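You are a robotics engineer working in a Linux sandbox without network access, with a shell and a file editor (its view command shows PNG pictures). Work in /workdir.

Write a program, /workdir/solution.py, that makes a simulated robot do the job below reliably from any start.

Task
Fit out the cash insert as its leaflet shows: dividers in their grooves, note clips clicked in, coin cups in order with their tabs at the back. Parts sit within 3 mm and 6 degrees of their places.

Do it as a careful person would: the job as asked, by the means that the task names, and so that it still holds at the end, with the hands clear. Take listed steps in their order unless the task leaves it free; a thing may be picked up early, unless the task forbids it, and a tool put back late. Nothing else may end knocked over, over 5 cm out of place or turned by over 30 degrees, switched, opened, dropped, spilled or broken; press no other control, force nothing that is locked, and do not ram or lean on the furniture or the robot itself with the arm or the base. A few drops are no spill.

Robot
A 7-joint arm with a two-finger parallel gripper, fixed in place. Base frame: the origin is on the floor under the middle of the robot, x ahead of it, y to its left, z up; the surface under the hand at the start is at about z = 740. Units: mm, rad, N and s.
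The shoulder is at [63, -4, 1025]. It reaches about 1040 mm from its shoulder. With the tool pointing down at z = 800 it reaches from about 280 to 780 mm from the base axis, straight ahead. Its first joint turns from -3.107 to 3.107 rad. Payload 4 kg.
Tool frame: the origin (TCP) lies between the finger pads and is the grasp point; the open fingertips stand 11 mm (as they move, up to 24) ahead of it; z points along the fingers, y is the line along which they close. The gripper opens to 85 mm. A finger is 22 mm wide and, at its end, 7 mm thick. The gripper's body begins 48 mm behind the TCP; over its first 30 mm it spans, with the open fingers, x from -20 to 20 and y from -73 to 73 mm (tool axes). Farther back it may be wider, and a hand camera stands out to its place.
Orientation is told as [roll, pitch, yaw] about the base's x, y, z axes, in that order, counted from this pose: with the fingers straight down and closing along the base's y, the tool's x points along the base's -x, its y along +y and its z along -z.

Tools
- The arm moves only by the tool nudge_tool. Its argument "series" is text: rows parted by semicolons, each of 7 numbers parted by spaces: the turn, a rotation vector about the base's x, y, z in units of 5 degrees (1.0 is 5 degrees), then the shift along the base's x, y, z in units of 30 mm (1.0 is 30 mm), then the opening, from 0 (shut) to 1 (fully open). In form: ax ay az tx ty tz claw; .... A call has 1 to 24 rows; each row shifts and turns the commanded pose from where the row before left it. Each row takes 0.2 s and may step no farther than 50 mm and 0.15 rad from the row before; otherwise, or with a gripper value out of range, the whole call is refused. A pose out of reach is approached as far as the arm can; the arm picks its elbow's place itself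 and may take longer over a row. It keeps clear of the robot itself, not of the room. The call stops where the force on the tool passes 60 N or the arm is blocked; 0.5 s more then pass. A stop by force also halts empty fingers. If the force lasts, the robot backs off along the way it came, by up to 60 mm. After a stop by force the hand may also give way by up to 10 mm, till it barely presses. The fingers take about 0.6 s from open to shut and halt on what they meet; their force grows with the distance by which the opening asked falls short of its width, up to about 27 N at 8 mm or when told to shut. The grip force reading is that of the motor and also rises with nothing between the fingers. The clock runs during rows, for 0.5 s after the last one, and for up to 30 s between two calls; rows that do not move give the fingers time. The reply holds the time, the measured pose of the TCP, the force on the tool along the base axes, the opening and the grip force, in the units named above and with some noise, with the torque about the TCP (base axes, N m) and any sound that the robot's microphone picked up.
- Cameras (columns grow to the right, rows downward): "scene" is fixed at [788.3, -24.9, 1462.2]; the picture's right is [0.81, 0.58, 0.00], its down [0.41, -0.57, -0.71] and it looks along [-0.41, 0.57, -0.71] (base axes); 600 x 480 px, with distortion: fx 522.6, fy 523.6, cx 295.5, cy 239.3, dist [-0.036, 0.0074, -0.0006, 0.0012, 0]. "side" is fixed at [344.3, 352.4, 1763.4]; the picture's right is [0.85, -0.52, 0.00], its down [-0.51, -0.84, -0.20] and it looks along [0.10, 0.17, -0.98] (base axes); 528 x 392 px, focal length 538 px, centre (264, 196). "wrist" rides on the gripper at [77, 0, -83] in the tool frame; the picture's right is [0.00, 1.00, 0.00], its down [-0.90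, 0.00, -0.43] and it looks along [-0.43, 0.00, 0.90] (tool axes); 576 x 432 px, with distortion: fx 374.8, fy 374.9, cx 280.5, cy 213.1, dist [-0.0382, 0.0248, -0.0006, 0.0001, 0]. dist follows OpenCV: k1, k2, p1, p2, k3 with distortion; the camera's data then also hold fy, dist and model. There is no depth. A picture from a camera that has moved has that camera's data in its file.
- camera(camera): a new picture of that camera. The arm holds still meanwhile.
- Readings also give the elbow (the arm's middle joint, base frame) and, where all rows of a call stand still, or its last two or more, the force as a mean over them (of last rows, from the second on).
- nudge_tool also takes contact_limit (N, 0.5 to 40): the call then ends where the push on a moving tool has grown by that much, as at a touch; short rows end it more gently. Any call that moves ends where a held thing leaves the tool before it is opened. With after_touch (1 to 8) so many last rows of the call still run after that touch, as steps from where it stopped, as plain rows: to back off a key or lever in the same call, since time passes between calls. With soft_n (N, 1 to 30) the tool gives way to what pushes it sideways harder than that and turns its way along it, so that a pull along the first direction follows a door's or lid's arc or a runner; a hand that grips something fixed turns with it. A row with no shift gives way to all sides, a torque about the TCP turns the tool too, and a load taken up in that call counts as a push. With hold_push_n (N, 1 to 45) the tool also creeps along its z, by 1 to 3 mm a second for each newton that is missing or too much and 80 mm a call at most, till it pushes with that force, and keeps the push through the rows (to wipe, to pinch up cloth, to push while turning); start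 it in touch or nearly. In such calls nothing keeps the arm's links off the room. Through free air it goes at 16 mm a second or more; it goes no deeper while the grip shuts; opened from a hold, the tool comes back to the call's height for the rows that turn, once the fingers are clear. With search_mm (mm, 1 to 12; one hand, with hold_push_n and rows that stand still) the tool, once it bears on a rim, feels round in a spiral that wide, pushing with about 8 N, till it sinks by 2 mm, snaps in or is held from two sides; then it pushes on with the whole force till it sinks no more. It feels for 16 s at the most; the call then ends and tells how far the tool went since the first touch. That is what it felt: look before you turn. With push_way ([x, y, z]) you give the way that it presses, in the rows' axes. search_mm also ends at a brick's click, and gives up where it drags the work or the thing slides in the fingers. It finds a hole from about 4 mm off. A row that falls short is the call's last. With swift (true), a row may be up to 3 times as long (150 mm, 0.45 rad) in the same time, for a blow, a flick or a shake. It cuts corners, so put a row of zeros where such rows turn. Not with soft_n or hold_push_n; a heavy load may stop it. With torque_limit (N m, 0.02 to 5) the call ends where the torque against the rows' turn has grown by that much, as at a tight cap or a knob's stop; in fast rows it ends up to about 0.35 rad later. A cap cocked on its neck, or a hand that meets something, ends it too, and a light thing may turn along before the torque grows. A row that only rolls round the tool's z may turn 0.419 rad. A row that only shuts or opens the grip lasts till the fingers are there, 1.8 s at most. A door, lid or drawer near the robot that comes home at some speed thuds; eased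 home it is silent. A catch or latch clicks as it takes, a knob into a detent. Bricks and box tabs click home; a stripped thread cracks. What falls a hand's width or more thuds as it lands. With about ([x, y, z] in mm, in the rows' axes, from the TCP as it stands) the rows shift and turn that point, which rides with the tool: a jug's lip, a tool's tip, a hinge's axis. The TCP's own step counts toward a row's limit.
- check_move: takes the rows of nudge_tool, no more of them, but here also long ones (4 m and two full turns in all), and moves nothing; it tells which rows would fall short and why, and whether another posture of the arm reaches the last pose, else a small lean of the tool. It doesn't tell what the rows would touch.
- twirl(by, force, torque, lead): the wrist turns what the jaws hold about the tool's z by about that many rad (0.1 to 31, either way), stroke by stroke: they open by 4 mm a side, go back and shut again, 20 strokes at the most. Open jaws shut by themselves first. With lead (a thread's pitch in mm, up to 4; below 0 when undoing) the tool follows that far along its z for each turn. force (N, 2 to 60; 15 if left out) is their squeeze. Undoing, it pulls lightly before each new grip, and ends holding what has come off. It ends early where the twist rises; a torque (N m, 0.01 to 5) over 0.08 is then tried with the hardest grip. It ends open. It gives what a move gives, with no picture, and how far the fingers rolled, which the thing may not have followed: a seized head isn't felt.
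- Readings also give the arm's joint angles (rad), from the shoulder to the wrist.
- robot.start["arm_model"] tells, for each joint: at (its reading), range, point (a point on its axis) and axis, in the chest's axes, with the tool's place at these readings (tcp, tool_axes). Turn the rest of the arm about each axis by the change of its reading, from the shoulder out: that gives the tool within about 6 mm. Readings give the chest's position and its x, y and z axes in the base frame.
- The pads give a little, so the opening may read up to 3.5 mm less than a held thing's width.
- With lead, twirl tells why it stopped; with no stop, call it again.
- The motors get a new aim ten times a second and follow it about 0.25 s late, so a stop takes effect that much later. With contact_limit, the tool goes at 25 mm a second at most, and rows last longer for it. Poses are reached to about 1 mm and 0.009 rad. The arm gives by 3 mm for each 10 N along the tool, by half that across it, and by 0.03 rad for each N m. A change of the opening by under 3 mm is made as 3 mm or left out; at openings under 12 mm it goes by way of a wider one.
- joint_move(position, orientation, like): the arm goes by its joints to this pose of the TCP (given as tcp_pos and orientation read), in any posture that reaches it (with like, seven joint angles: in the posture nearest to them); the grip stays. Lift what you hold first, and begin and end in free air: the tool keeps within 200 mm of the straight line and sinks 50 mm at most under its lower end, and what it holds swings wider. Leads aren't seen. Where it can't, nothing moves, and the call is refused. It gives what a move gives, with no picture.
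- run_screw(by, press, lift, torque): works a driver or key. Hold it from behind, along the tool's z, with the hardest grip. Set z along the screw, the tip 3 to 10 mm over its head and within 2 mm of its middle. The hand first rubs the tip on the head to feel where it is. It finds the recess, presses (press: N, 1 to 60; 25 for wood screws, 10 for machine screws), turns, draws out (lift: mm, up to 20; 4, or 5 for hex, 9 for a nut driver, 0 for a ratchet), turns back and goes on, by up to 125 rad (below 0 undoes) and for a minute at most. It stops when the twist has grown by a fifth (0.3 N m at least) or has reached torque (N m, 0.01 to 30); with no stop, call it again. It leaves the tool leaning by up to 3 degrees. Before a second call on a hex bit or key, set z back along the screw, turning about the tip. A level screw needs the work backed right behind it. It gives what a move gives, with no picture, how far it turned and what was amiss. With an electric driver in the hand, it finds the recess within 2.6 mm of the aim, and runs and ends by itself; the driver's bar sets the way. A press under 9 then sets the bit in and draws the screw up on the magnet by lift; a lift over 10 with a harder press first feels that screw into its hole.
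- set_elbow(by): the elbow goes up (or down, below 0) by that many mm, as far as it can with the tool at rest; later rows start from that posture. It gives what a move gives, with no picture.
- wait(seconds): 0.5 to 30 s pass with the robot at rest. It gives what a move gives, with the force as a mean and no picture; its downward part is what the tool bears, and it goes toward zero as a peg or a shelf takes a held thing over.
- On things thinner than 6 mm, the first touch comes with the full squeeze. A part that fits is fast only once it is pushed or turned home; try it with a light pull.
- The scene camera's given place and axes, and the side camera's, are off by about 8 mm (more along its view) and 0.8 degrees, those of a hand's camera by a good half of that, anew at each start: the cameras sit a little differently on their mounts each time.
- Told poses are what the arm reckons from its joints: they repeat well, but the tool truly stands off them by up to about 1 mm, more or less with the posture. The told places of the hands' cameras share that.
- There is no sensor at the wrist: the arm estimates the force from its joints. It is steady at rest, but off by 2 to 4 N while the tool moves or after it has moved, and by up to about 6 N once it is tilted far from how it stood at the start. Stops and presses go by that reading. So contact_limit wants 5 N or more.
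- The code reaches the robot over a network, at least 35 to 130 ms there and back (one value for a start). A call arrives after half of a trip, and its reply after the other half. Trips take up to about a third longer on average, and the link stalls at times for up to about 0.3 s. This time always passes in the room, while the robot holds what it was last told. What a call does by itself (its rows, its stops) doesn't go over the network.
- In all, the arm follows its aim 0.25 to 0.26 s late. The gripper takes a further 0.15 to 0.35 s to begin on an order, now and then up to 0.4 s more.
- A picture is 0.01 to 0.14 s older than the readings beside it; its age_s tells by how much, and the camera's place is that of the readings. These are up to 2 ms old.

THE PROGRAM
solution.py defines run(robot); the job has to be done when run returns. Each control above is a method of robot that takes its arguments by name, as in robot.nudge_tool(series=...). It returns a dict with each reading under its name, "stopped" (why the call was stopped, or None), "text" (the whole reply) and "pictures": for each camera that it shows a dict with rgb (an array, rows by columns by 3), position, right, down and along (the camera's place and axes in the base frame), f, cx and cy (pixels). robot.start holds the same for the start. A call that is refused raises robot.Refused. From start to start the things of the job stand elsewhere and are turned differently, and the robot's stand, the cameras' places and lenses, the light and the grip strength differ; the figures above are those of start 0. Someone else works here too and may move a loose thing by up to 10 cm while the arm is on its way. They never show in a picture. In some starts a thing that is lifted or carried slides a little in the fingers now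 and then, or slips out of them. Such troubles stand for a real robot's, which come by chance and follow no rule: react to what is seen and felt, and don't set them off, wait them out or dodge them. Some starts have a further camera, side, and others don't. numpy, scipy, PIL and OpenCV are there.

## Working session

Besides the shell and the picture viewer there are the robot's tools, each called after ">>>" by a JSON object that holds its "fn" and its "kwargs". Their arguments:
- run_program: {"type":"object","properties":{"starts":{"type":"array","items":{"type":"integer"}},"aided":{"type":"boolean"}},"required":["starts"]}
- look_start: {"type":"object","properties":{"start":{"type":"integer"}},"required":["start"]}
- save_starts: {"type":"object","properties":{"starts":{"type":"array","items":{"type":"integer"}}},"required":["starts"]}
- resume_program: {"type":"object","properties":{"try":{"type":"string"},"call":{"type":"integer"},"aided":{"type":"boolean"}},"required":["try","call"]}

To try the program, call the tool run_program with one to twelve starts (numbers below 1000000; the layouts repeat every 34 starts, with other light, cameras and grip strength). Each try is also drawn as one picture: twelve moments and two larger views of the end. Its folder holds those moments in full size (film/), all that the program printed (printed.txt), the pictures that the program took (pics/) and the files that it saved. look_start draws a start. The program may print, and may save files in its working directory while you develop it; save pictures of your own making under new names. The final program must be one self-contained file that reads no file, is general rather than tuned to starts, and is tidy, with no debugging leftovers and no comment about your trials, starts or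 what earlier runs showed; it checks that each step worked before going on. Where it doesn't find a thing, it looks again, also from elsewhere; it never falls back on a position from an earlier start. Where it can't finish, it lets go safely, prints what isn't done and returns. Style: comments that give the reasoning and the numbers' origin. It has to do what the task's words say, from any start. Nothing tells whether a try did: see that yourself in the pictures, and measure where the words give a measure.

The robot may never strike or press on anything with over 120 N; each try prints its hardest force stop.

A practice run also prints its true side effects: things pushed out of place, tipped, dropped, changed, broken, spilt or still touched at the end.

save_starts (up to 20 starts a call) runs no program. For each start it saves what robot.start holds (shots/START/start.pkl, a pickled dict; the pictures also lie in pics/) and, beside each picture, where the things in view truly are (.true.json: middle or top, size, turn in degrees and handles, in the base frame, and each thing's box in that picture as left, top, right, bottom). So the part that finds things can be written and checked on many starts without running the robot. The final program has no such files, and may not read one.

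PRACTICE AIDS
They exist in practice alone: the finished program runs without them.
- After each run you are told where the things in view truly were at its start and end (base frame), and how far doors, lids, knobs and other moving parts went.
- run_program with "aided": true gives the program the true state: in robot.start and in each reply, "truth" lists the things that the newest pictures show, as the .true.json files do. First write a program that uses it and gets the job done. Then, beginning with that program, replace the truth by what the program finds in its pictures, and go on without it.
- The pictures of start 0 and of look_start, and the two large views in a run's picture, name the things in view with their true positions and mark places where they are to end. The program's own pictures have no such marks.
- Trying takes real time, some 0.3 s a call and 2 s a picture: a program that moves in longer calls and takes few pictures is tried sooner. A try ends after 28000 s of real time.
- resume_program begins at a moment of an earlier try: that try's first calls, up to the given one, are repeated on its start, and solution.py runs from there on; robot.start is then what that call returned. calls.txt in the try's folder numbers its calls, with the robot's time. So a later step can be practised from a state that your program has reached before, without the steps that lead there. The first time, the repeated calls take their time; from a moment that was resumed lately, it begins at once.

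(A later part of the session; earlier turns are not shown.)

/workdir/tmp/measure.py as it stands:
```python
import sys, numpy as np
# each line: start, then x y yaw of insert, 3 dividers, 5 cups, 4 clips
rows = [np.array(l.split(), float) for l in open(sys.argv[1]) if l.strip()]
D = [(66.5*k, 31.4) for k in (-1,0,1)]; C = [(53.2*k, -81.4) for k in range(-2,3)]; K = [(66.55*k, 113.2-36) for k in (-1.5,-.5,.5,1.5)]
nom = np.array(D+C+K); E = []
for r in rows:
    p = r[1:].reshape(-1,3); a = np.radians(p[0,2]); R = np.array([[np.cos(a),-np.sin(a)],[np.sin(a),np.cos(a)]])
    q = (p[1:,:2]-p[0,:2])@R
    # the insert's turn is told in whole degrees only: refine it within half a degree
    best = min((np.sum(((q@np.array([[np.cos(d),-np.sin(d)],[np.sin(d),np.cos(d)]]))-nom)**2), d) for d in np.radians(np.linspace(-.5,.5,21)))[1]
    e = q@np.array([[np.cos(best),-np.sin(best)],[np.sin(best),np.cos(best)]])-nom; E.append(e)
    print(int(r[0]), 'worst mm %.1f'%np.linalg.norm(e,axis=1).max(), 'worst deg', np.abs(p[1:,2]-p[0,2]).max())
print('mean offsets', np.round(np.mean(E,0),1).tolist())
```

>>> {"fn": "run_program", "kwargs": {"starts": [199,200,201,202,203,204,205,206,207,208,209]}}

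```text
start 199: the program ran to its end; ended at 529 s after 366 calls; force stops 0; side effects: none; picture: runs/032_start199/film.png
truly, at the start (base frame, mm): spare cash insert middle [437.0, 446.0, 760.0], turned -49.0 degrees; note divider middle [633.0, 323.0, 769.0], turned -40.0 degrees; note divider middle [670.0, 292.0, 769.0], turned -40.0 degrees; note divider middle [707.0, 262.0, 769.0], turned -40.0 degrees; coin cup middle [148.0, 606.0, 769.0], turned -50.0 degrees; coin cup middle [304.0, 737.0, 769.0], turned -50.0 degrees; coin cup middle [279.0, 612.0, 769.0], turned -50.0 degrees; coin cup middle [200.0, 545.0, 769.0], turned -50.0 degrees; coin cup middle [228.0, 673.0, 769.0], turned -50.0 degrees; note clip middle [531.0, 219.0, 770.0], turned -40.0 degrees; note clip middle [562.0, 193.0, 770.0], turned -40.0 degrees; note clip middle [593.0, 167.0, 770.0], turned -40.0 degrees; note clip middle [624.0, 142.0, 770.0], turned -40.0 degrees; narrow parts tray middle [619.0, 231.0, 759.0], turned -40.0 degrees
truly, at the end (base frame, mm): spare cash insert middle [435.0, 444.0, 760.0], turned -50.0 degrees; note divider middle [416.0, 516.0, 771.0], turned -50.0 degrees; note divider middle [459.0, 465.0, 771.0], turned -50.0 degrees; note divider middle [502.0, 415.0, 771.0], turned -50.0 degrees; coin cup middle [304.0, 473.0, 771.0], turned -50.0 degrees; coin cup middle [338.0, 433.0, 771.0], turned -49.0 degrees; coin cup middle [373.0, 392.0, 771.0], turned -50.0 degrees; coin cup middle [406.0, 351.0, 771.0], turned -49.0 degrees; coin cup middle [441.0, 310.0, 771.0], turned -50.0 degrees; note clip middle [429.0, 570.0, 774.0], turned -50.0 degrees; note clip middle [472.0, 519.0, 774.0], turned -50.0 degrees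; note clip middle [515.0, 469.0, 774.0], turned -50.0 degrees; note clip middle [558.0, 418.0, 774.0], turned -50.0 degrees; narrow parts tray middle [253.0, 642.0, 746.0], turned -50.0 degrees; cash insert leaflet middle [642.0, 711.0, 873.0], turned -43.0 degrees; narrow parts tray middle [619.0, 231.0, 759.0], turned -40.0 degrees
truly, parts that move: minus key slides from 0 (shut) to 3 (open) mm: -0 at the start, -0 to -0 on the way, -0 at the end; void key slides from 0 (shut) to 3 (open) mm: -0 at the start, -0 to -0 on the way, -0 at the end
The insert is fitted out.

start 200: the program ran to its end; ended at 528 s after 357 calls; force stops 0; side effects: none; picture: runs/032_start200/film.png
truly, at the start (base frame, mm): spare cash insert middle [382.0, 535.0, 760.0], turned -43.0 degrees; note divider middle [623.0, 422.0, 769.0], turned -54.0 degrees; note divider middle [651.0, 383.0, 769.0], turned -54.0 degrees; note divider middle [679.0, 344.0, 769.0], turned -54.0 degrees; coin cup middle [98.0, 665.0, 769.0], turned -41.0 degrees; coin cup middle [231.0, 820.0, 769.0], turned -41.0 degrees; coin cup middle [226.0, 692.0, 769.0], turned -41.0 degrees; coin cup middle [158.0, 613.0, 769.0], turned -41.0 degrees; coin cup middle [166.0, 744.0, 769.0], turned -41.0 degrees; note clip middle [498.0, 347.0, 770.0], turned -54.0 degrees; note clip middle [521.0, 315.0, 770.0], turned -54.0 degrees; note clip middle [545.0, 282.0, 770.0], turned -54.0 degrees; note clip middle [568.0, 250.0, 770.0], turned -54.0 degrees; narrow parts tray middle [586.0, 337.0, 759.0], turned -54.0 degrees; narrow parts tray middle [196.0, 718.0, 746.0], turned -41.0 degrees
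truly, at the end (base frame, mm): spare cash insert middle [381.0, 534.0, 760.0], turned -44.0 degrees; note divider middle [355.0, 603.0, 771.0], turned -43.0 degrees; note divider middle [404.0, 557.0, 771.0], turned -43.0 degrees; note divider middle [452.0, 511.0, 771.0], turned -44.0 degrees; coin cup middle [249.0, 549.0, 771.0], turned -44.0 degrees; coin cup middle [287.0, 512.0, 771.0], turned -44.0 degrees; coin cup middle [326.0, 475.0, 771.0], turned -43.0 degrees; coin cup middle [363.0, 439.0, 771.0], turned -44.0 degrees; coin cup middle [403.0, 402.0, 771.0], turned -44.0 degrees; note clip middle [362.0, 658.0, 774.0], turned -44.0 degrees; note clip middle [411.0, 612.0, 774.0], turned -43.0 degrees; note clip middle [459.0, 566.0, 774.0], turned -43.0 degrees; note clip middle [507.0, 521.0, 774.0], turned -43.0 degrees; narrow parts tray middle [196.0, 718.0, 746.0], turned -41.0 degrees; cash insert leaflet middle [639.0, 770.0, 873.0], turned -51.0 degrees; narrow parts tray middle [587.0, 336.0, 759.0], turned -54.0 degrees
truly, parts that move: drawer lock key turns from 0 (shut) to 90 (open) degrees: 0 at the start, 0 to 0 on the way, 0 at the end
The insert is fitted out.

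start 201: the program ran to its end; ended at 490 s after 360 calls; force stops 0; side effects: none; picture: runs/032_start201/film.png
truly, at the start (base frame, mm): spare cash insert middle [422.0, 498.0, 760.0], turned -49.0 degrees; note divider middle [647.0, 392.0, 769.0], turned -53.0 degrees; note divider middle [676.0, 354.0, 769.0], turned -53.0 degrees; note divider middle [705.0, 316.0, 769.0], turned -53.0 degrees; coin cup middle [120.0, 640.0, 769.0], turned -46.0 degrees; coin cup middle [268.0, 781.0, 769.0], turned -46.0 degrees; coin cup middle [250.0, 654.0, 769.0], turned -46.0 degrees; coin cup middle [175.0, 582.0, 769.0], turned -46.0 degrees; coin cup middle [195.0, 712.0, 769.0], turned -46.0 degrees; note clip middle [524.0, 314.0, 770.0], turned -53.0 degrees; note clip middle [548.0, 282.0, 770.0], turned -53.0 degrees; note clip middle [572.0, 250.0, 770.0], turned -53.0 degrees; note clip middle [596.0, 218.0, 770.0], turned -53.0 degrees; drawer lock key middle [449.0, -204.0, 828.0], turned to 0.0 degrees (shut 0.0, open 90.0); coin middle [537.0, -229.0, 821.0], turned 81.0 degrees; coin middle [556.0, -247.0, 821.0], turned -57.0 degrees
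truly, at the end (base frame, mm): spare cash insert middle [422.0, 498.0, 760.0], turned -49.0 degrees; note divider middle [402.0, 569.0, 771.0], turned -49.0 degrees; note divider middle [445.0, 519.0, 771.0], turned -49.0 degrees; note divider middle [489.0, 469.0, 771.0], turned -49.0 degrees; coin cup middle [291.0, 525.0, 771.0], turned -49.0 degrees; coin cup middle [326.0, 484.0, 771.0], turned -49.0 degrees; coin cup middle [361.0, 444.0, 771.0], turned -49.0 degrees; coin cup middle [396.0, 405.0, 771.0], turned -49.0 degrees; coin cup middle [431.0, 364.0, 771.0], turned -49.0 degrees; note clip middle [414.0, 624.0, 774.0], turned -49.0 degrees; note clip middle [458.0, 574.0, 774.0], turned -49.0 degrees; note clip middle [501.0, 524.0, 774.0], turned -49.0 degrees; note clip middle [545.0, 474.0, 774.0], turned -49.0 degrees; narrow parts tray middle [223.0, 683.0, 746.0], turned -46.0 degrees; cash insert leaflet middle [704.0, 700.0, 873.0], turned -36.0 degrees; narrow parts tray middle [613.0, 305.0, 759.0], turned -53.0 degrees
truly, parts that move: drawer lock key turns from 0 (shut) to 90 (open) degrees: 0 at the start, 0 to 0 on the way, 0 at the end; minus key slides from 0 (shut) to 3 (open) mm: -0 at the start, -0 to -0 on the way, -0 at the end
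The insert is fitted out.

start 202: the program ran to its end; ended at 498 s after 353 calls; force stops 0; side effects: none; picture: runs/032_start202/film.png
truly, at the start (base frame, mm): spare cash insert middle [350.0, 346.0, 760.0], turned -50.0 degrees; note divider middle [568.0, 275.0, 769.0], turned -44.0 degrees; note divider middle [602.0, 242.0, 769.0], turned -44.0 degrees; note divider middle [637.0, 208.0, 769.0], turned -44.0 degrees; coin cup middle [61.0, 504.0, 769.0], turned -42.0 degrees; coin cup middle [198.0, 656.0, 769.0], turned -42.0 degrees; coin cup middle [190.0, 528.0, 769.0], turned -42.0 degrees; coin cup middle [121.0, 451.0, 769.0], turned -42.0 degrees; coin cup middle [131.0, 582.0, 769.0], turned -42.0 degrees; note clip middle [458.0, 179.0, 770.0], turned -44.0 degrees; note clip middle [487.0, 151.0, 770.0], turned -44.0 degrees; note clip middle [515.0, 123.0, 770.0], turned -44.0 degrees; note clip middle [544.0, 96.0, 770.0], turned -44.0 degrees; narrow parts tray middle [547.0, 184.0, 759.0], turned -44.0 degrees
truly, at the end (base frame, mm): spare cash insert middle [349.0, 345.0, 760.0], turned -50.0 degrees; note divider middle [331.0, 417.0, 771.0], turned -50.0 degrees; note divider middle [374.0, 365.0, 771.0], turned -50.0 degrees; note divider middle [415.0, 313.0, 771.0], turned -50.0 degrees; coin cup middle [218.0, 374.0, 771.0], turned -50.0 degrees; coin cup middle [252.0, 334.0, 771.0], turned -50.0 degrees; coin cup middle [287.0, 293.0, 771.0], turned -51.0 degrees; coin cup middle [321.0, 252.0, 771.0], turned -51.0 degrees; coin cup middle [354.0, 211.0, 771.0], turned -50.0 degrees; note clip middle [345.0, 471.0, 774.0], turned -50.0 degrees; note clip middle [387.0, 419.0, 774.0], turned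 -50.0 degrees; note clip middle [430.0, 368.0, 774.0], turned -50.0 degrees; note clip middle [472.0, 317.0, 774.0], turned -50.0 degrees; narrow parts tray middle [161.0, 555.0, 746.0], turned -42.0 degrees; cash insert leaflet middle [571.0, 589.0, 873.0], turned -52.0 degrees; narrow parts tray middle [547.0, 184.0, 759.0], turned -44.0 degrees
The insert is fitted out.

start 203: the program ran to its end; ended at 479 s after 352 calls; force stops 0; side effects: none; picture: runs/032_start203/film.png
truly, at the start (base frame, mm): spare cash insert middle [289.0, 497.0, 760.0], turned -49.0 degrees; note divider middle [501.0, 379.0, 769.0], turned -50.0 degrees; note divider middle [532.0, 342.0, 769.0], turned -50.0 degrees; note divider middle [562.0, 305.0, 769.0], turned -50.0 degrees; coin cup middle [16.0, 635.0, 769.0], turned -43.0 degrees; coin cup middle [155.0, 784.0, 769.0], turned -43.0 degrees; coin cup middle [146.0, 657.0, 769.0], turned -43.0 degrees; coin cup middle [75.0, 580.0, 769.0], turned -43.0 degrees; coin cup middle [87.0, 711.0, 769.0], turned -43.0 degrees; note clip middle [381.0, 295.0, 770.0], turned -50.0 degrees; note clip middle [407.0, 264.0, 770.0], turned -50.0 degrees; note clip middle [432.0, 234.0, 770.0], turned -50.0 degrees; note clip middle [458.0, 203.0, 770.0], turned -50.0 degrees; narrow parts tray middle [470.0, 291.0, 759.0], turned -50.0 degrees
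truly, at the end (base frame, mm): spare cash insert middle [289.0, 497.0, 760.0], turned -49.0 degrees; note divider middle [269.0, 568.0, 771.0], turned -49.0 degrees; note divider middle [312.0, 517.0, 771.0], turned -50.0 degrees; note divider middle [356.0, 467.0, 771.0], turned -49.0 degrees; coin cup middle [158.0, 526.0, 771.0], turned -49.0 degrees; coin cup middle [191.0, 485.0, 771.0], turned -50.0 degrees; coin cup middle [226.0, 444.0, 771.0], turned -49.0 degrees; coin cup middle [262.0, 404.0, 771.0], turned -49.0 degrees; coin cup middle [297.0, 363.0, 771.0], turned -49.0 degrees; note clip middle [282.0, 623.0, 774.0], turned -50.0 degrees; note clip middle [326.0, 572.0, 774.0], turned -50.0 degrees; note clip middle [369.0, 522.0, 774.0], turned -49.0 degrees; note clip middle [412.0, 471.0, 774.0], turned -49.0 degrees; narrow parts tray middle [116.0, 684.0, 746.0], turned -43.0 degrees; cash insert leaflet middle [506.0, 765.0, 873.0], turned -37.0 degrees; narrow parts tray middle [470.0, 291.0, 759.0], turned -50.0 degrees
The insert is fitted out.

start 204: the program ran to its end; ended at 502 s after 359 calls; force stops 0; side effects: none; picture: runs/032_start204/film.png
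truly, at the start (base frame, mm): spare cash insert middle [408.0, 531.0, 760.0], turned -46.0 degrees; note divider middle [594.0, 435.0, 769.0], turned -40.0 degrees; note divider middle [630.0, 404.0, 769.0], turned -40.0 degrees; note divider middle [667.0, 373.0, 769.0], turned -40.0 degrees; coin cup middle [148.0, 680.0, 769.0], turned -45.0 degrees; coin cup middle [292.0, 825.0, 769.0], turned -45.0 degrees; coin cup middle [278.0, 698.0, 769.0], turned -45.0 degrees; coin cup middle [205.0, 624.0, 769.0], turned -45.0 degrees; coin cup middle [222.0, 754.0, 769.0], turned -45.0 degrees; note clip middle [491.0, 332.0, 770.0], turned -40.0 degrees; note clip middle [521.0, 306.0, 770.0], turned -40.0 degrees; note clip middle [552.0, 280.0, 770.0], turned -40.0 degrees; note clip middle [582.0, 254.0, 770.0], turned -40.0 degrees
truly, at the end (base frame, mm): spare cash insert middle [408.0, 531.0, 760.0], turned -46.0 degrees; note divider middle [385.0, 602.0, 771.0], turned -46.0 degrees; note divider middle [430.0, 553.0, 771.0], turned -46.0 degrees; note divider middle [476.0, 504.0, 771.0], turned -46.0 degrees; coin cup middle [275.0, 554.0, 771.0], turned -47.0 degrees; coin cup middle [312.0, 514.0, 771.0], turned -47.0 degrees; coin cup middle [350.0, 475.0, 771.0], turned -46.0 degrees; coin cup middle [385.0, 436.0, 771.0], turned -46.0 degrees; coin cup middle [423.0, 398.0, 771.0], turned -46.0 degrees; note clip middle [395.0, 657.0, 774.0], turned -47.0 degrees; note clip middle [441.0, 608.0, 774.0], turned -46.0 degrees; note clip middle [486.0, 560.0, 774.0], turned -47.0 degrees; note clip middle [532.0, 512.0, 774.0], turned -46.0 degrees; narrow parts tray middle [250.0, 726.0, 746.0], turned -45.0 degrees; cash insert leaflet middle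 [693.0, 708.0, 873.0], turned -40.0 degrees; narrow parts tray middle [579.0, 342.0, 759.0], turned -40.0 degrees
The insert is fitted out.

start 205: the program ran to its end; ended at 506 s after 355 calls; force stops 0; side effects: none; picture: runs/032_start205/film.png
truly, at the start (base frame, mm): spare cash insert middle [305.0, 511.0, 760.0], turned -42.0 degrees; note divider middle [562.0, 449.0, 769.0], turned -47.0 degrees; note divider middle [595.0, 414.0, 769.0], turned -47.0 degrees; note divider middle [628.0, 379.0, 769.0], turned -47.0 degrees; coin cup middle [48.0, 679.0, 769.0], turned -40.0 degrees; coin cup middle [178.0, 836.0, 769.0], turned -40.0 degrees; coin cup middle [176.0, 708.0, 769.0], turned -40.0 degrees; coin cup middle [110.0, 628.0, 769.0], turned -40.0 degrees; coin cup middle [115.0, 759.0, 769.0], turned -40.0 degrees; note clip middle [448.0, 359.0, 770.0], turned -47.0 degrees; note clip middle [475.0, 330.0, 770.0], turned -47.0 degrees; note clip middle [502.0, 301.0, 770.0], turned -47.0 degrees; note clip middle [529.0, 271.0, 770.0], turned -47.0 degrees; narrow parts tray middle [145.0, 734.0, 746.0], turned -40.0 degrees; narrow parts tray middle [536.0, 360.0, 759.0], turned -47.0 degrees
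truly, at the end (base frame, mm): spare cash insert middle [305.0, 511.0, 760.0], turned -42.0 degrees; note divider middle [276.0, 579.0, 771.0], turned -42.0 degrees; note divider middle [326.0, 535.0, 771.0], turned -42.0 degrees; note divider middle [376.0, 491.0, 771.0], turned -42.0 degrees; coin cup middle [170.0, 521.0, 771.0], turned -42.0 degrees; coin cup middle [211.0, 485.0, 771.0], turned -41.0 degrees; coin cup middle [251.0, 450.0, 771.0], turned -42.0 degrees; coin cup middle [291.0, 416.0, 771.0], turned -42.0 degrees; coin cup middle [330.0, 380.0, 771.0], turned -42.0 degrees; note clip middle [282.0, 635.0, 774.0], turned -41.0 degrees; note clip middle [331.0, 591.0, 774.0], turned -42.0 degrees; note clip middle [381.0, 547.0, 774.0], turned -42.0 degrees; note clip middle [430.0, 503.0, 774.0], turned -42.0 degrees; narrow parts tray middle [145.0, 734.0, 746.0], turned -40.0 degrees; cash insert leaflet middle [589.0, 746.0, 873.0], turned -40.0 degrees; narrow parts tray middle [536.0, 360.0, 759.0], turned -47.0 degrees
The insert is fitted out.

start 206: the program ran to its end; ended at 472 s after 349 calls; force stops 0; side effects: none; picture: runs/032_start206/film.png
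truly, at the start (base frame, mm): spare cash insert middle [402.0, 460.0, 760.0], turned -44.0 degrees; note divider middle [604.0, 363.0, 769.0], turned -41.0 degrees; note divider middle [640.0, 332.0, 769.0], turned -41.0 degrees; note divider middle [676.0, 300.0, 769.0], turned -41.0 degrees; coin cup middle [115.0, 586.0, 769.0], turned -45.0 degrees; coin cup middle [258.0, 732.0, 769.0], turned -45.0 degrees; coin cup middle [245.0, 604.0, 769.0], turned -45.0 degrees; coin cup middle [172.0, 530.0, 769.0], turned -45.0 degrees; coin cup middle [188.0, 661.0, 769.0], turned -45.0 degrees; note clip middle [498.0, 262.0, 770.0], turned -42.0 degrees; note clip middle [528.0, 236.0, 770.0], turned -41.0 degrees; note clip middle [558.0, 209.0, 770.0], turned -41.0 degrees; note clip middle [588.0, 183.0, 770.0], turned -41.0 degrees; narrow parts tray middle [587.0, 272.0, 759.0], turned -41.0 degrees
truly, at the end (base frame, mm): spare cash insert middle [402.0, 460.0, 760.0], turned -44.0 degrees; note divider middle [376.0, 529.0, 771.0], turned -44.0 degrees; note divider middle [424.0, 483.0, 771.0], turned -44.0 degrees; note divider middle [472.0, 437.0, 771.0], turned -43.0 degrees; coin cup middle [268.0, 475.0, 771.0], turned -43.0 degrees; coin cup middle [307.0, 439.0, 771.0], turned -43.0 degrees; coin cup middle [347.0, 401.0, 771.0], turned -43.0 degrees; coin cup middle [384.0, 365.0, 771.0], turned -44.0 degrees; coin cup middle [423.0, 328.0, 771.0], turned -44.0 degrees; note clip middle [383.0, 585.0, 774.0], turned -44.0 degrees; note clip middle [431.0, 539.0, 774.0], turned -43.0 degrees; note clip middle [479.0, 493.0, 774.0], turned -44.0 degrees; note clip middle [527.0, 447.0, 774.0], turned -44.0 degrees; narrow parts tray middle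 [217.0, 633.0, 746.0], turned -45.0 degrees; cash insert leaflet middle [549.0, 746.0, 873.0], turned -33.0 degrees; narrow parts tray middle [587.0, 271.0, 759.0], turned -42.0 degrees
truly, parts that move: minus key slides from 0 (shut) to 3 (open) mm: -0 at the start, -0 to -0 on the way, -0 at the end; drawer lock key turns from 0 (shut) to 90 (open) degrees: 0 at the start, 0 to 0 on the way, 0 at the end
The insert is fitted out.

start 207: the program ran to its end; ended at 492 s after 354 calls; force stops 0; side effects: none; picture: runs/032_start207/film.png
truly, at the start (base frame, mm): spare cash insert middle [390.0, 538.0, 760.0], turned -46.0 degrees; note divider middle [554.0, 402.0, 769.0], turned -37.0 degrees; note divider middle [593.0, 374.0, 769.0], turned -37.0 degrees; note divider middle [631.0, 345.0, 769.0], turned -37.0 degrees; coin cup middle [78.0, 677.0, 769.0], turned -45.0 degrees; coin cup middle [223.0, 821.0, 769.0], turned -45.0 degrees; coin cup middle [208.0, 693.0, 769.0], turned -45.0 degrees; coin cup middle [135.0, 620.0, 769.0], turned -45.0 degrees; coin cup middle [152.0, 750.0, 769.0], turned -45.0 degrees; note clip middle [457.0, 293.0, 770.0], turned -37.0 degrees; note clip middle [489.0, 269.0, 770.0], turned -37.0 degrees; note clip middle [521.0, 245.0, 770.0], turned -37.0 degrees; note clip middle [553.0, 221.0, 770.0], turned -37.0 degrees; narrow parts tray middle [545.0, 310.0, 759.0], turned -37.0 degrees
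truly, at the end (base frame, mm): spare cash insert middle [389.0, 537.0, 760.0], turned -46.0 degrees; note divider middle [365.0, 607.0, 771.0], turned -46.0 degrees; note divider middle [412.0, 559.0, 771.0], turned -46.0 degrees; note divider middle [457.0, 511.0, 771.0], turned -46.0 degrees; coin cup middle [255.0, 556.0, 771.0], turned -46.0 degrees; coin cup middle [293.0, 519.0, 771.0], turned -46.0 degrees; coin cup middle [330.0, 481.0, 771.0], turned -47.0 degrees; coin cup middle [368.0, 443.0, 771.0], turned -46.0 degrees; coin cup middle [404.0, 404.0, 771.0], turned -46.0 degrees; note clip middle [375.0, 662.0, 774.0], turned -46.0 degrees; note clip middle [421.0, 614.0, 774.0], turned -46.0 degrees; note clip middle [468.0, 567.0, 774.0], turned -46.0 degrees; note clip middle [514.0, 518.0, 774.0], turned -45.0 degrees; cash insert leaflet middle [574.0, 726.0, 873.0], turned -44.0 degrees; narrow parts tray middle [180.0, 722.0, 746.0], turned -45.0 degrees; narrow parts tray middle [540.0, 312.0, 759.0], turned -36.0 degrees
The insert is fitted out.

start 208: the program ran to its end; ended at 478 s after 349 calls; force stops 0; side effects: none; picture: runs/032_start208/film.png
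truly, at the start (base frame, mm): spare cash insert middle [415.0, 404.0, 760.0], turned -46.0 degrees; note divider middle [629.0, 333.0, 769.0], turned -39.0 degrees; note divider middle [667.0, 303.0, 769.0], turned -39.0 degrees; note divider middle [704.0, 273.0, 769.0], turned -39.0 degrees; coin cup middle [134.0, 562.0, 769.0], turned -49.0 degrees; coin cup middle [287.0, 696.0, 769.0], turned -49.0 degrees; coin cup middle [265.0, 570.0, 769.0], turned -49.0 degrees; coin cup middle [186.0, 502.0, 769.0], turned -49.0 degrees; coin cup middle [212.0, 631.0, 769.0], turned -49.0 degrees; note clip middle [529.0, 227.0, 770.0], turned -39.0 degrees; note clip middle [560.0, 202.0, 770.0], turned -39.0 degrees; note clip middle [591.0, 177.0, 770.0], turned -39.0 degrees; note clip middle [622.0, 152.0, 770.0], turned -39.0 degrees; narrow parts tray middle [617.0, 240.0, 759.0], turned -39.0 degrees
truly, at the end (base frame, mm): spare cash insert middle [415.0, 404.0, 760.0], turned -46.0 degrees; note divider middle [392.0, 474.0, 771.0], turned -46.0 degrees; note divider middle [438.0, 426.0, 771.0], turned -46.0 degrees; note divider middle [484.0, 378.0, 771.0], turned -46.0 degrees; coin cup middle [283.0, 425.0, 771.0], turned -46.0 degrees; coin cup middle [320.0, 386.0, 771.0], turned -47.0 degrees; coin cup middle [355.0, 348.0, 771.0], turned -47.0 degrees; coin cup middle [392.0, 309.0, 771.0], turned -46.0 degrees; coin cup middle [430.0, 271.0, 771.0], turned -45.0 degrees; note clip middle [401.0, 529.0, 774.0], turned -46.0 degrees; note clip middle [447.0, 481.0, 774.0], turned -46.0 degrees; note clip middle [494.0, 433.0, 774.0], turned -46.0 degrees; note clip middle [539.0, 385.0, 774.0], turned -46.0 degrees; narrow parts tray middle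 [238.0, 600.0, 746.0], turned -49.0 degrees; cash insert leaflet middle [688.0, 635.0, 873.0], turned -46.0 degrees; narrow parts tray middle [616.0, 241.0, 759.0], turned -39.0 degrees
truly, parts that move: minus key slides from 0 (shut) to 3 (open) mm: -0 at the start, -0 to -0 on the way, -0 at the end; drawer lock key turns from 0 (shut) to 90 (open) degrees: 0 at the start, 0 to 0 on the way, 0 at the end
The insert is fitted out.

start 209: the program ran to its end; ended at 477 s after 349 calls; force stops 0; side effects: none; picture: runs/032_start209/film.png
truly, at the start (base frame, mm): spare cash insert middle [372.0, 517.0, 760.0], turned -49.0 degrees; note divider middle [623.0, 427.0, 769.0], turned -49.0 degrees; note divider middle [654.0, 391.0, 769.0], turned -49.0 degrees; note divider middle [686.0, 354.0, 769.0], turned -49.0 degrees; coin cup middle [74.0, 672.0, 769.0], turned -43.0 degrees; coin cup middle [214.0, 820.0, 769.0], turned -43.0 degrees; coin cup middle [203.0, 693.0, 769.0], turned -43.0 degrees; coin cup middle [132.0, 617.0, 769.0], turned -43.0 degrees; coin cup middle [145.0, 748.0, 769.0], turned -43.0 degrees; note clip middle [505.0, 341.0, 770.0], turned -49.0 degrees; note clip middle [531.0, 311.0, 770.0], turned -49.0 degrees; note clip middle [557.0, 281.0, 770.0], turned -49.0 degrees; note clip middle [583.0, 250.0, 770.0], turned -49.0 degrees; narrow parts tray middle [594.0, 338.0, 759.0], turned -49.0 degrees
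truly, at the end (base frame, mm): spare cash insert middle [372.0, 517.0, 760.0], turned -49.0 degrees; note divider middle [353.0, 588.0, 771.0], turned -49.0 degrees; note divider middle [396.0, 538.0, 771.0], turned -49.0 degrees; note divider middle [439.0, 487.0, 771.0], turned -49.0 degrees; coin cup middle [239.0, 546.0, 771.0], turned -50.0 degrees; coin cup middle [275.0, 504.0, 771.0], turned -50.0 degrees; coin cup middle [310.0, 465.0, 771.0], turned -50.0 degrees; coin cup middle [345.0, 424.0, 771.0], turned -50.0 degrees; coin cup middle [379.0, 383.0, 771.0], turned -49.0 degrees; note clip middle [365.0, 643.0, 774.0], turned -49.0 degrees; note clip middle [408.0, 593.0, 774.0], turned -49.0 degrees; note clip middle [452.0, 542.0, 774.0], turned -49.0 degrees; note clip middle [495.0, 492.0, 774.0], turned -49.0 degrees; narrow parts tray middle [174.0, 720.0, 746.0], turned -43.0 degrees; cash insert leaflet middle [631.0, 779.0, 873.0], turned -45.0 degrees; narrow parts tray middle [594.0, 338.0, 759.0], turned -49.0 degrees
The insert is fitted out.
```

```bash
cd /workdir; cat > tmp/m32.txt <<'E'
199 435 444 -50 416 516 -50 459 465 -50 502 415 -50 304 473 -50 338 433 -49 373 392 -50 406 351 -49 441 310 -50 429 570 -50 472 519 -50 515 469 -50 558 418 -50
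200 381 534 -44 355 603 -43 404 557 -43 452 511 -44 249 549 -44 287 512 -44 326 475 -43 363 439 -44 403 402 -44 362 658 -44 411 612 -43 459 566 -43 507 521 -43
201 422 498 -49 402 569 -49 445 519 -49 489 469 -49 291 525 -49 326 484 -49 361 444 -49 396 405 -49 431 364 -49 414 624 -49 458 574 -49 501 524 -49 545 474 -49
202 349 345 -50 331 417 -50 374 365 -50 415 313 -50 218 374 -50 252 334 -50 287 293 -51 321 252 -51 354 211 -50 345 471 -50 387 419 -50 430 368 -50 472 317 -50
203 289 497 -49 269 568 -49 312 517 -50 356 467 -49 158 526 -49 191 485 -50 226 444 -49 262 404 -49 297 363 -49 282 623 -50 326 572 -50 369 522 -49 412 471 -49
204 408 531 -46 385 602 -46 430 553 -46 476 504 -46 275 554 -47 312 514 -47 350 475 -46 385 436 -46 423 398 -46 395 657 -47 441 608 -46 486 560 -47 532 512 -46
205 305 511 -42 276 579 -42 326 535 -42 376 491 -42 170 521 -42 211 485 -41 251 450 -42 291 416 -42 330 380 -42 282 635 -41 331 591 -42 381 547 -42 430 503 -42
206 402 460 -44 376 529 -44 424 483 -44 472 437 -43 268 475 -43 307 439 -43 347 401 -43 384 365 -44 423 328 -44 383 585 -44 431 539 -43 479 493 -44 527 447 -44
207 389 537 -46 365 607 -46 412 559 -46 457 511 -46 255 556 -46 293 519 -46 330 481 -47 368 443 -46 404 404 -46 375 662 -46 421 614 -46 468 567 -46 514 518 -45
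208 415 404 -46 392 474 -46 438 426 -46 484 378 -46 283 425 -46 320 386 -47 355 348 -47 392 309 -46 430 271 -45 401 529 -46 447 481 -46 494 433 -46 539 385 -46
209 372 517 -49 353 588 -49 396 538 -49 439 487 -49 239 546 -50 275 504 -50 310 465 -50 345 424 -50 379 383 -49 365 643 -49 408 593 -49 452 542 -49 495 492 -49
E
python3 tmp/measure.py tmp/m32.txt
```

```text
199 worst mm 1.5 worst deg 1.0
200 worst mm 1.4 worst deg 1.0
201 worst mm 1.0 worst deg 0.0
202 worst mm 1.2 worst deg 1.0
203 worst mm 1.6 worst deg 1.0
204 worst mm 2.0 worst deg 1.0
205 worst mm 1.4 worst deg 1.0
206 worst mm 1.2 worst deg 1.0
207 worst mm 1.8 worst deg 1.0
208 worst mm 1.2 worst deg 1.0
209 worst mm 2.3 worst deg 1.0
mean offsets [[-0.3, 0.4], [-0.1, 0.3], [-0.2, 0.1], [-0.6, -0.1], [-0.3, -0.1], [0.0, 0.2], [-0.3, 0.2], [0.1, 0.1], [-0.1, -0.3], [-0.0, -0.4], [-0.1, -0.1], [-0.3, -0.3]]
```

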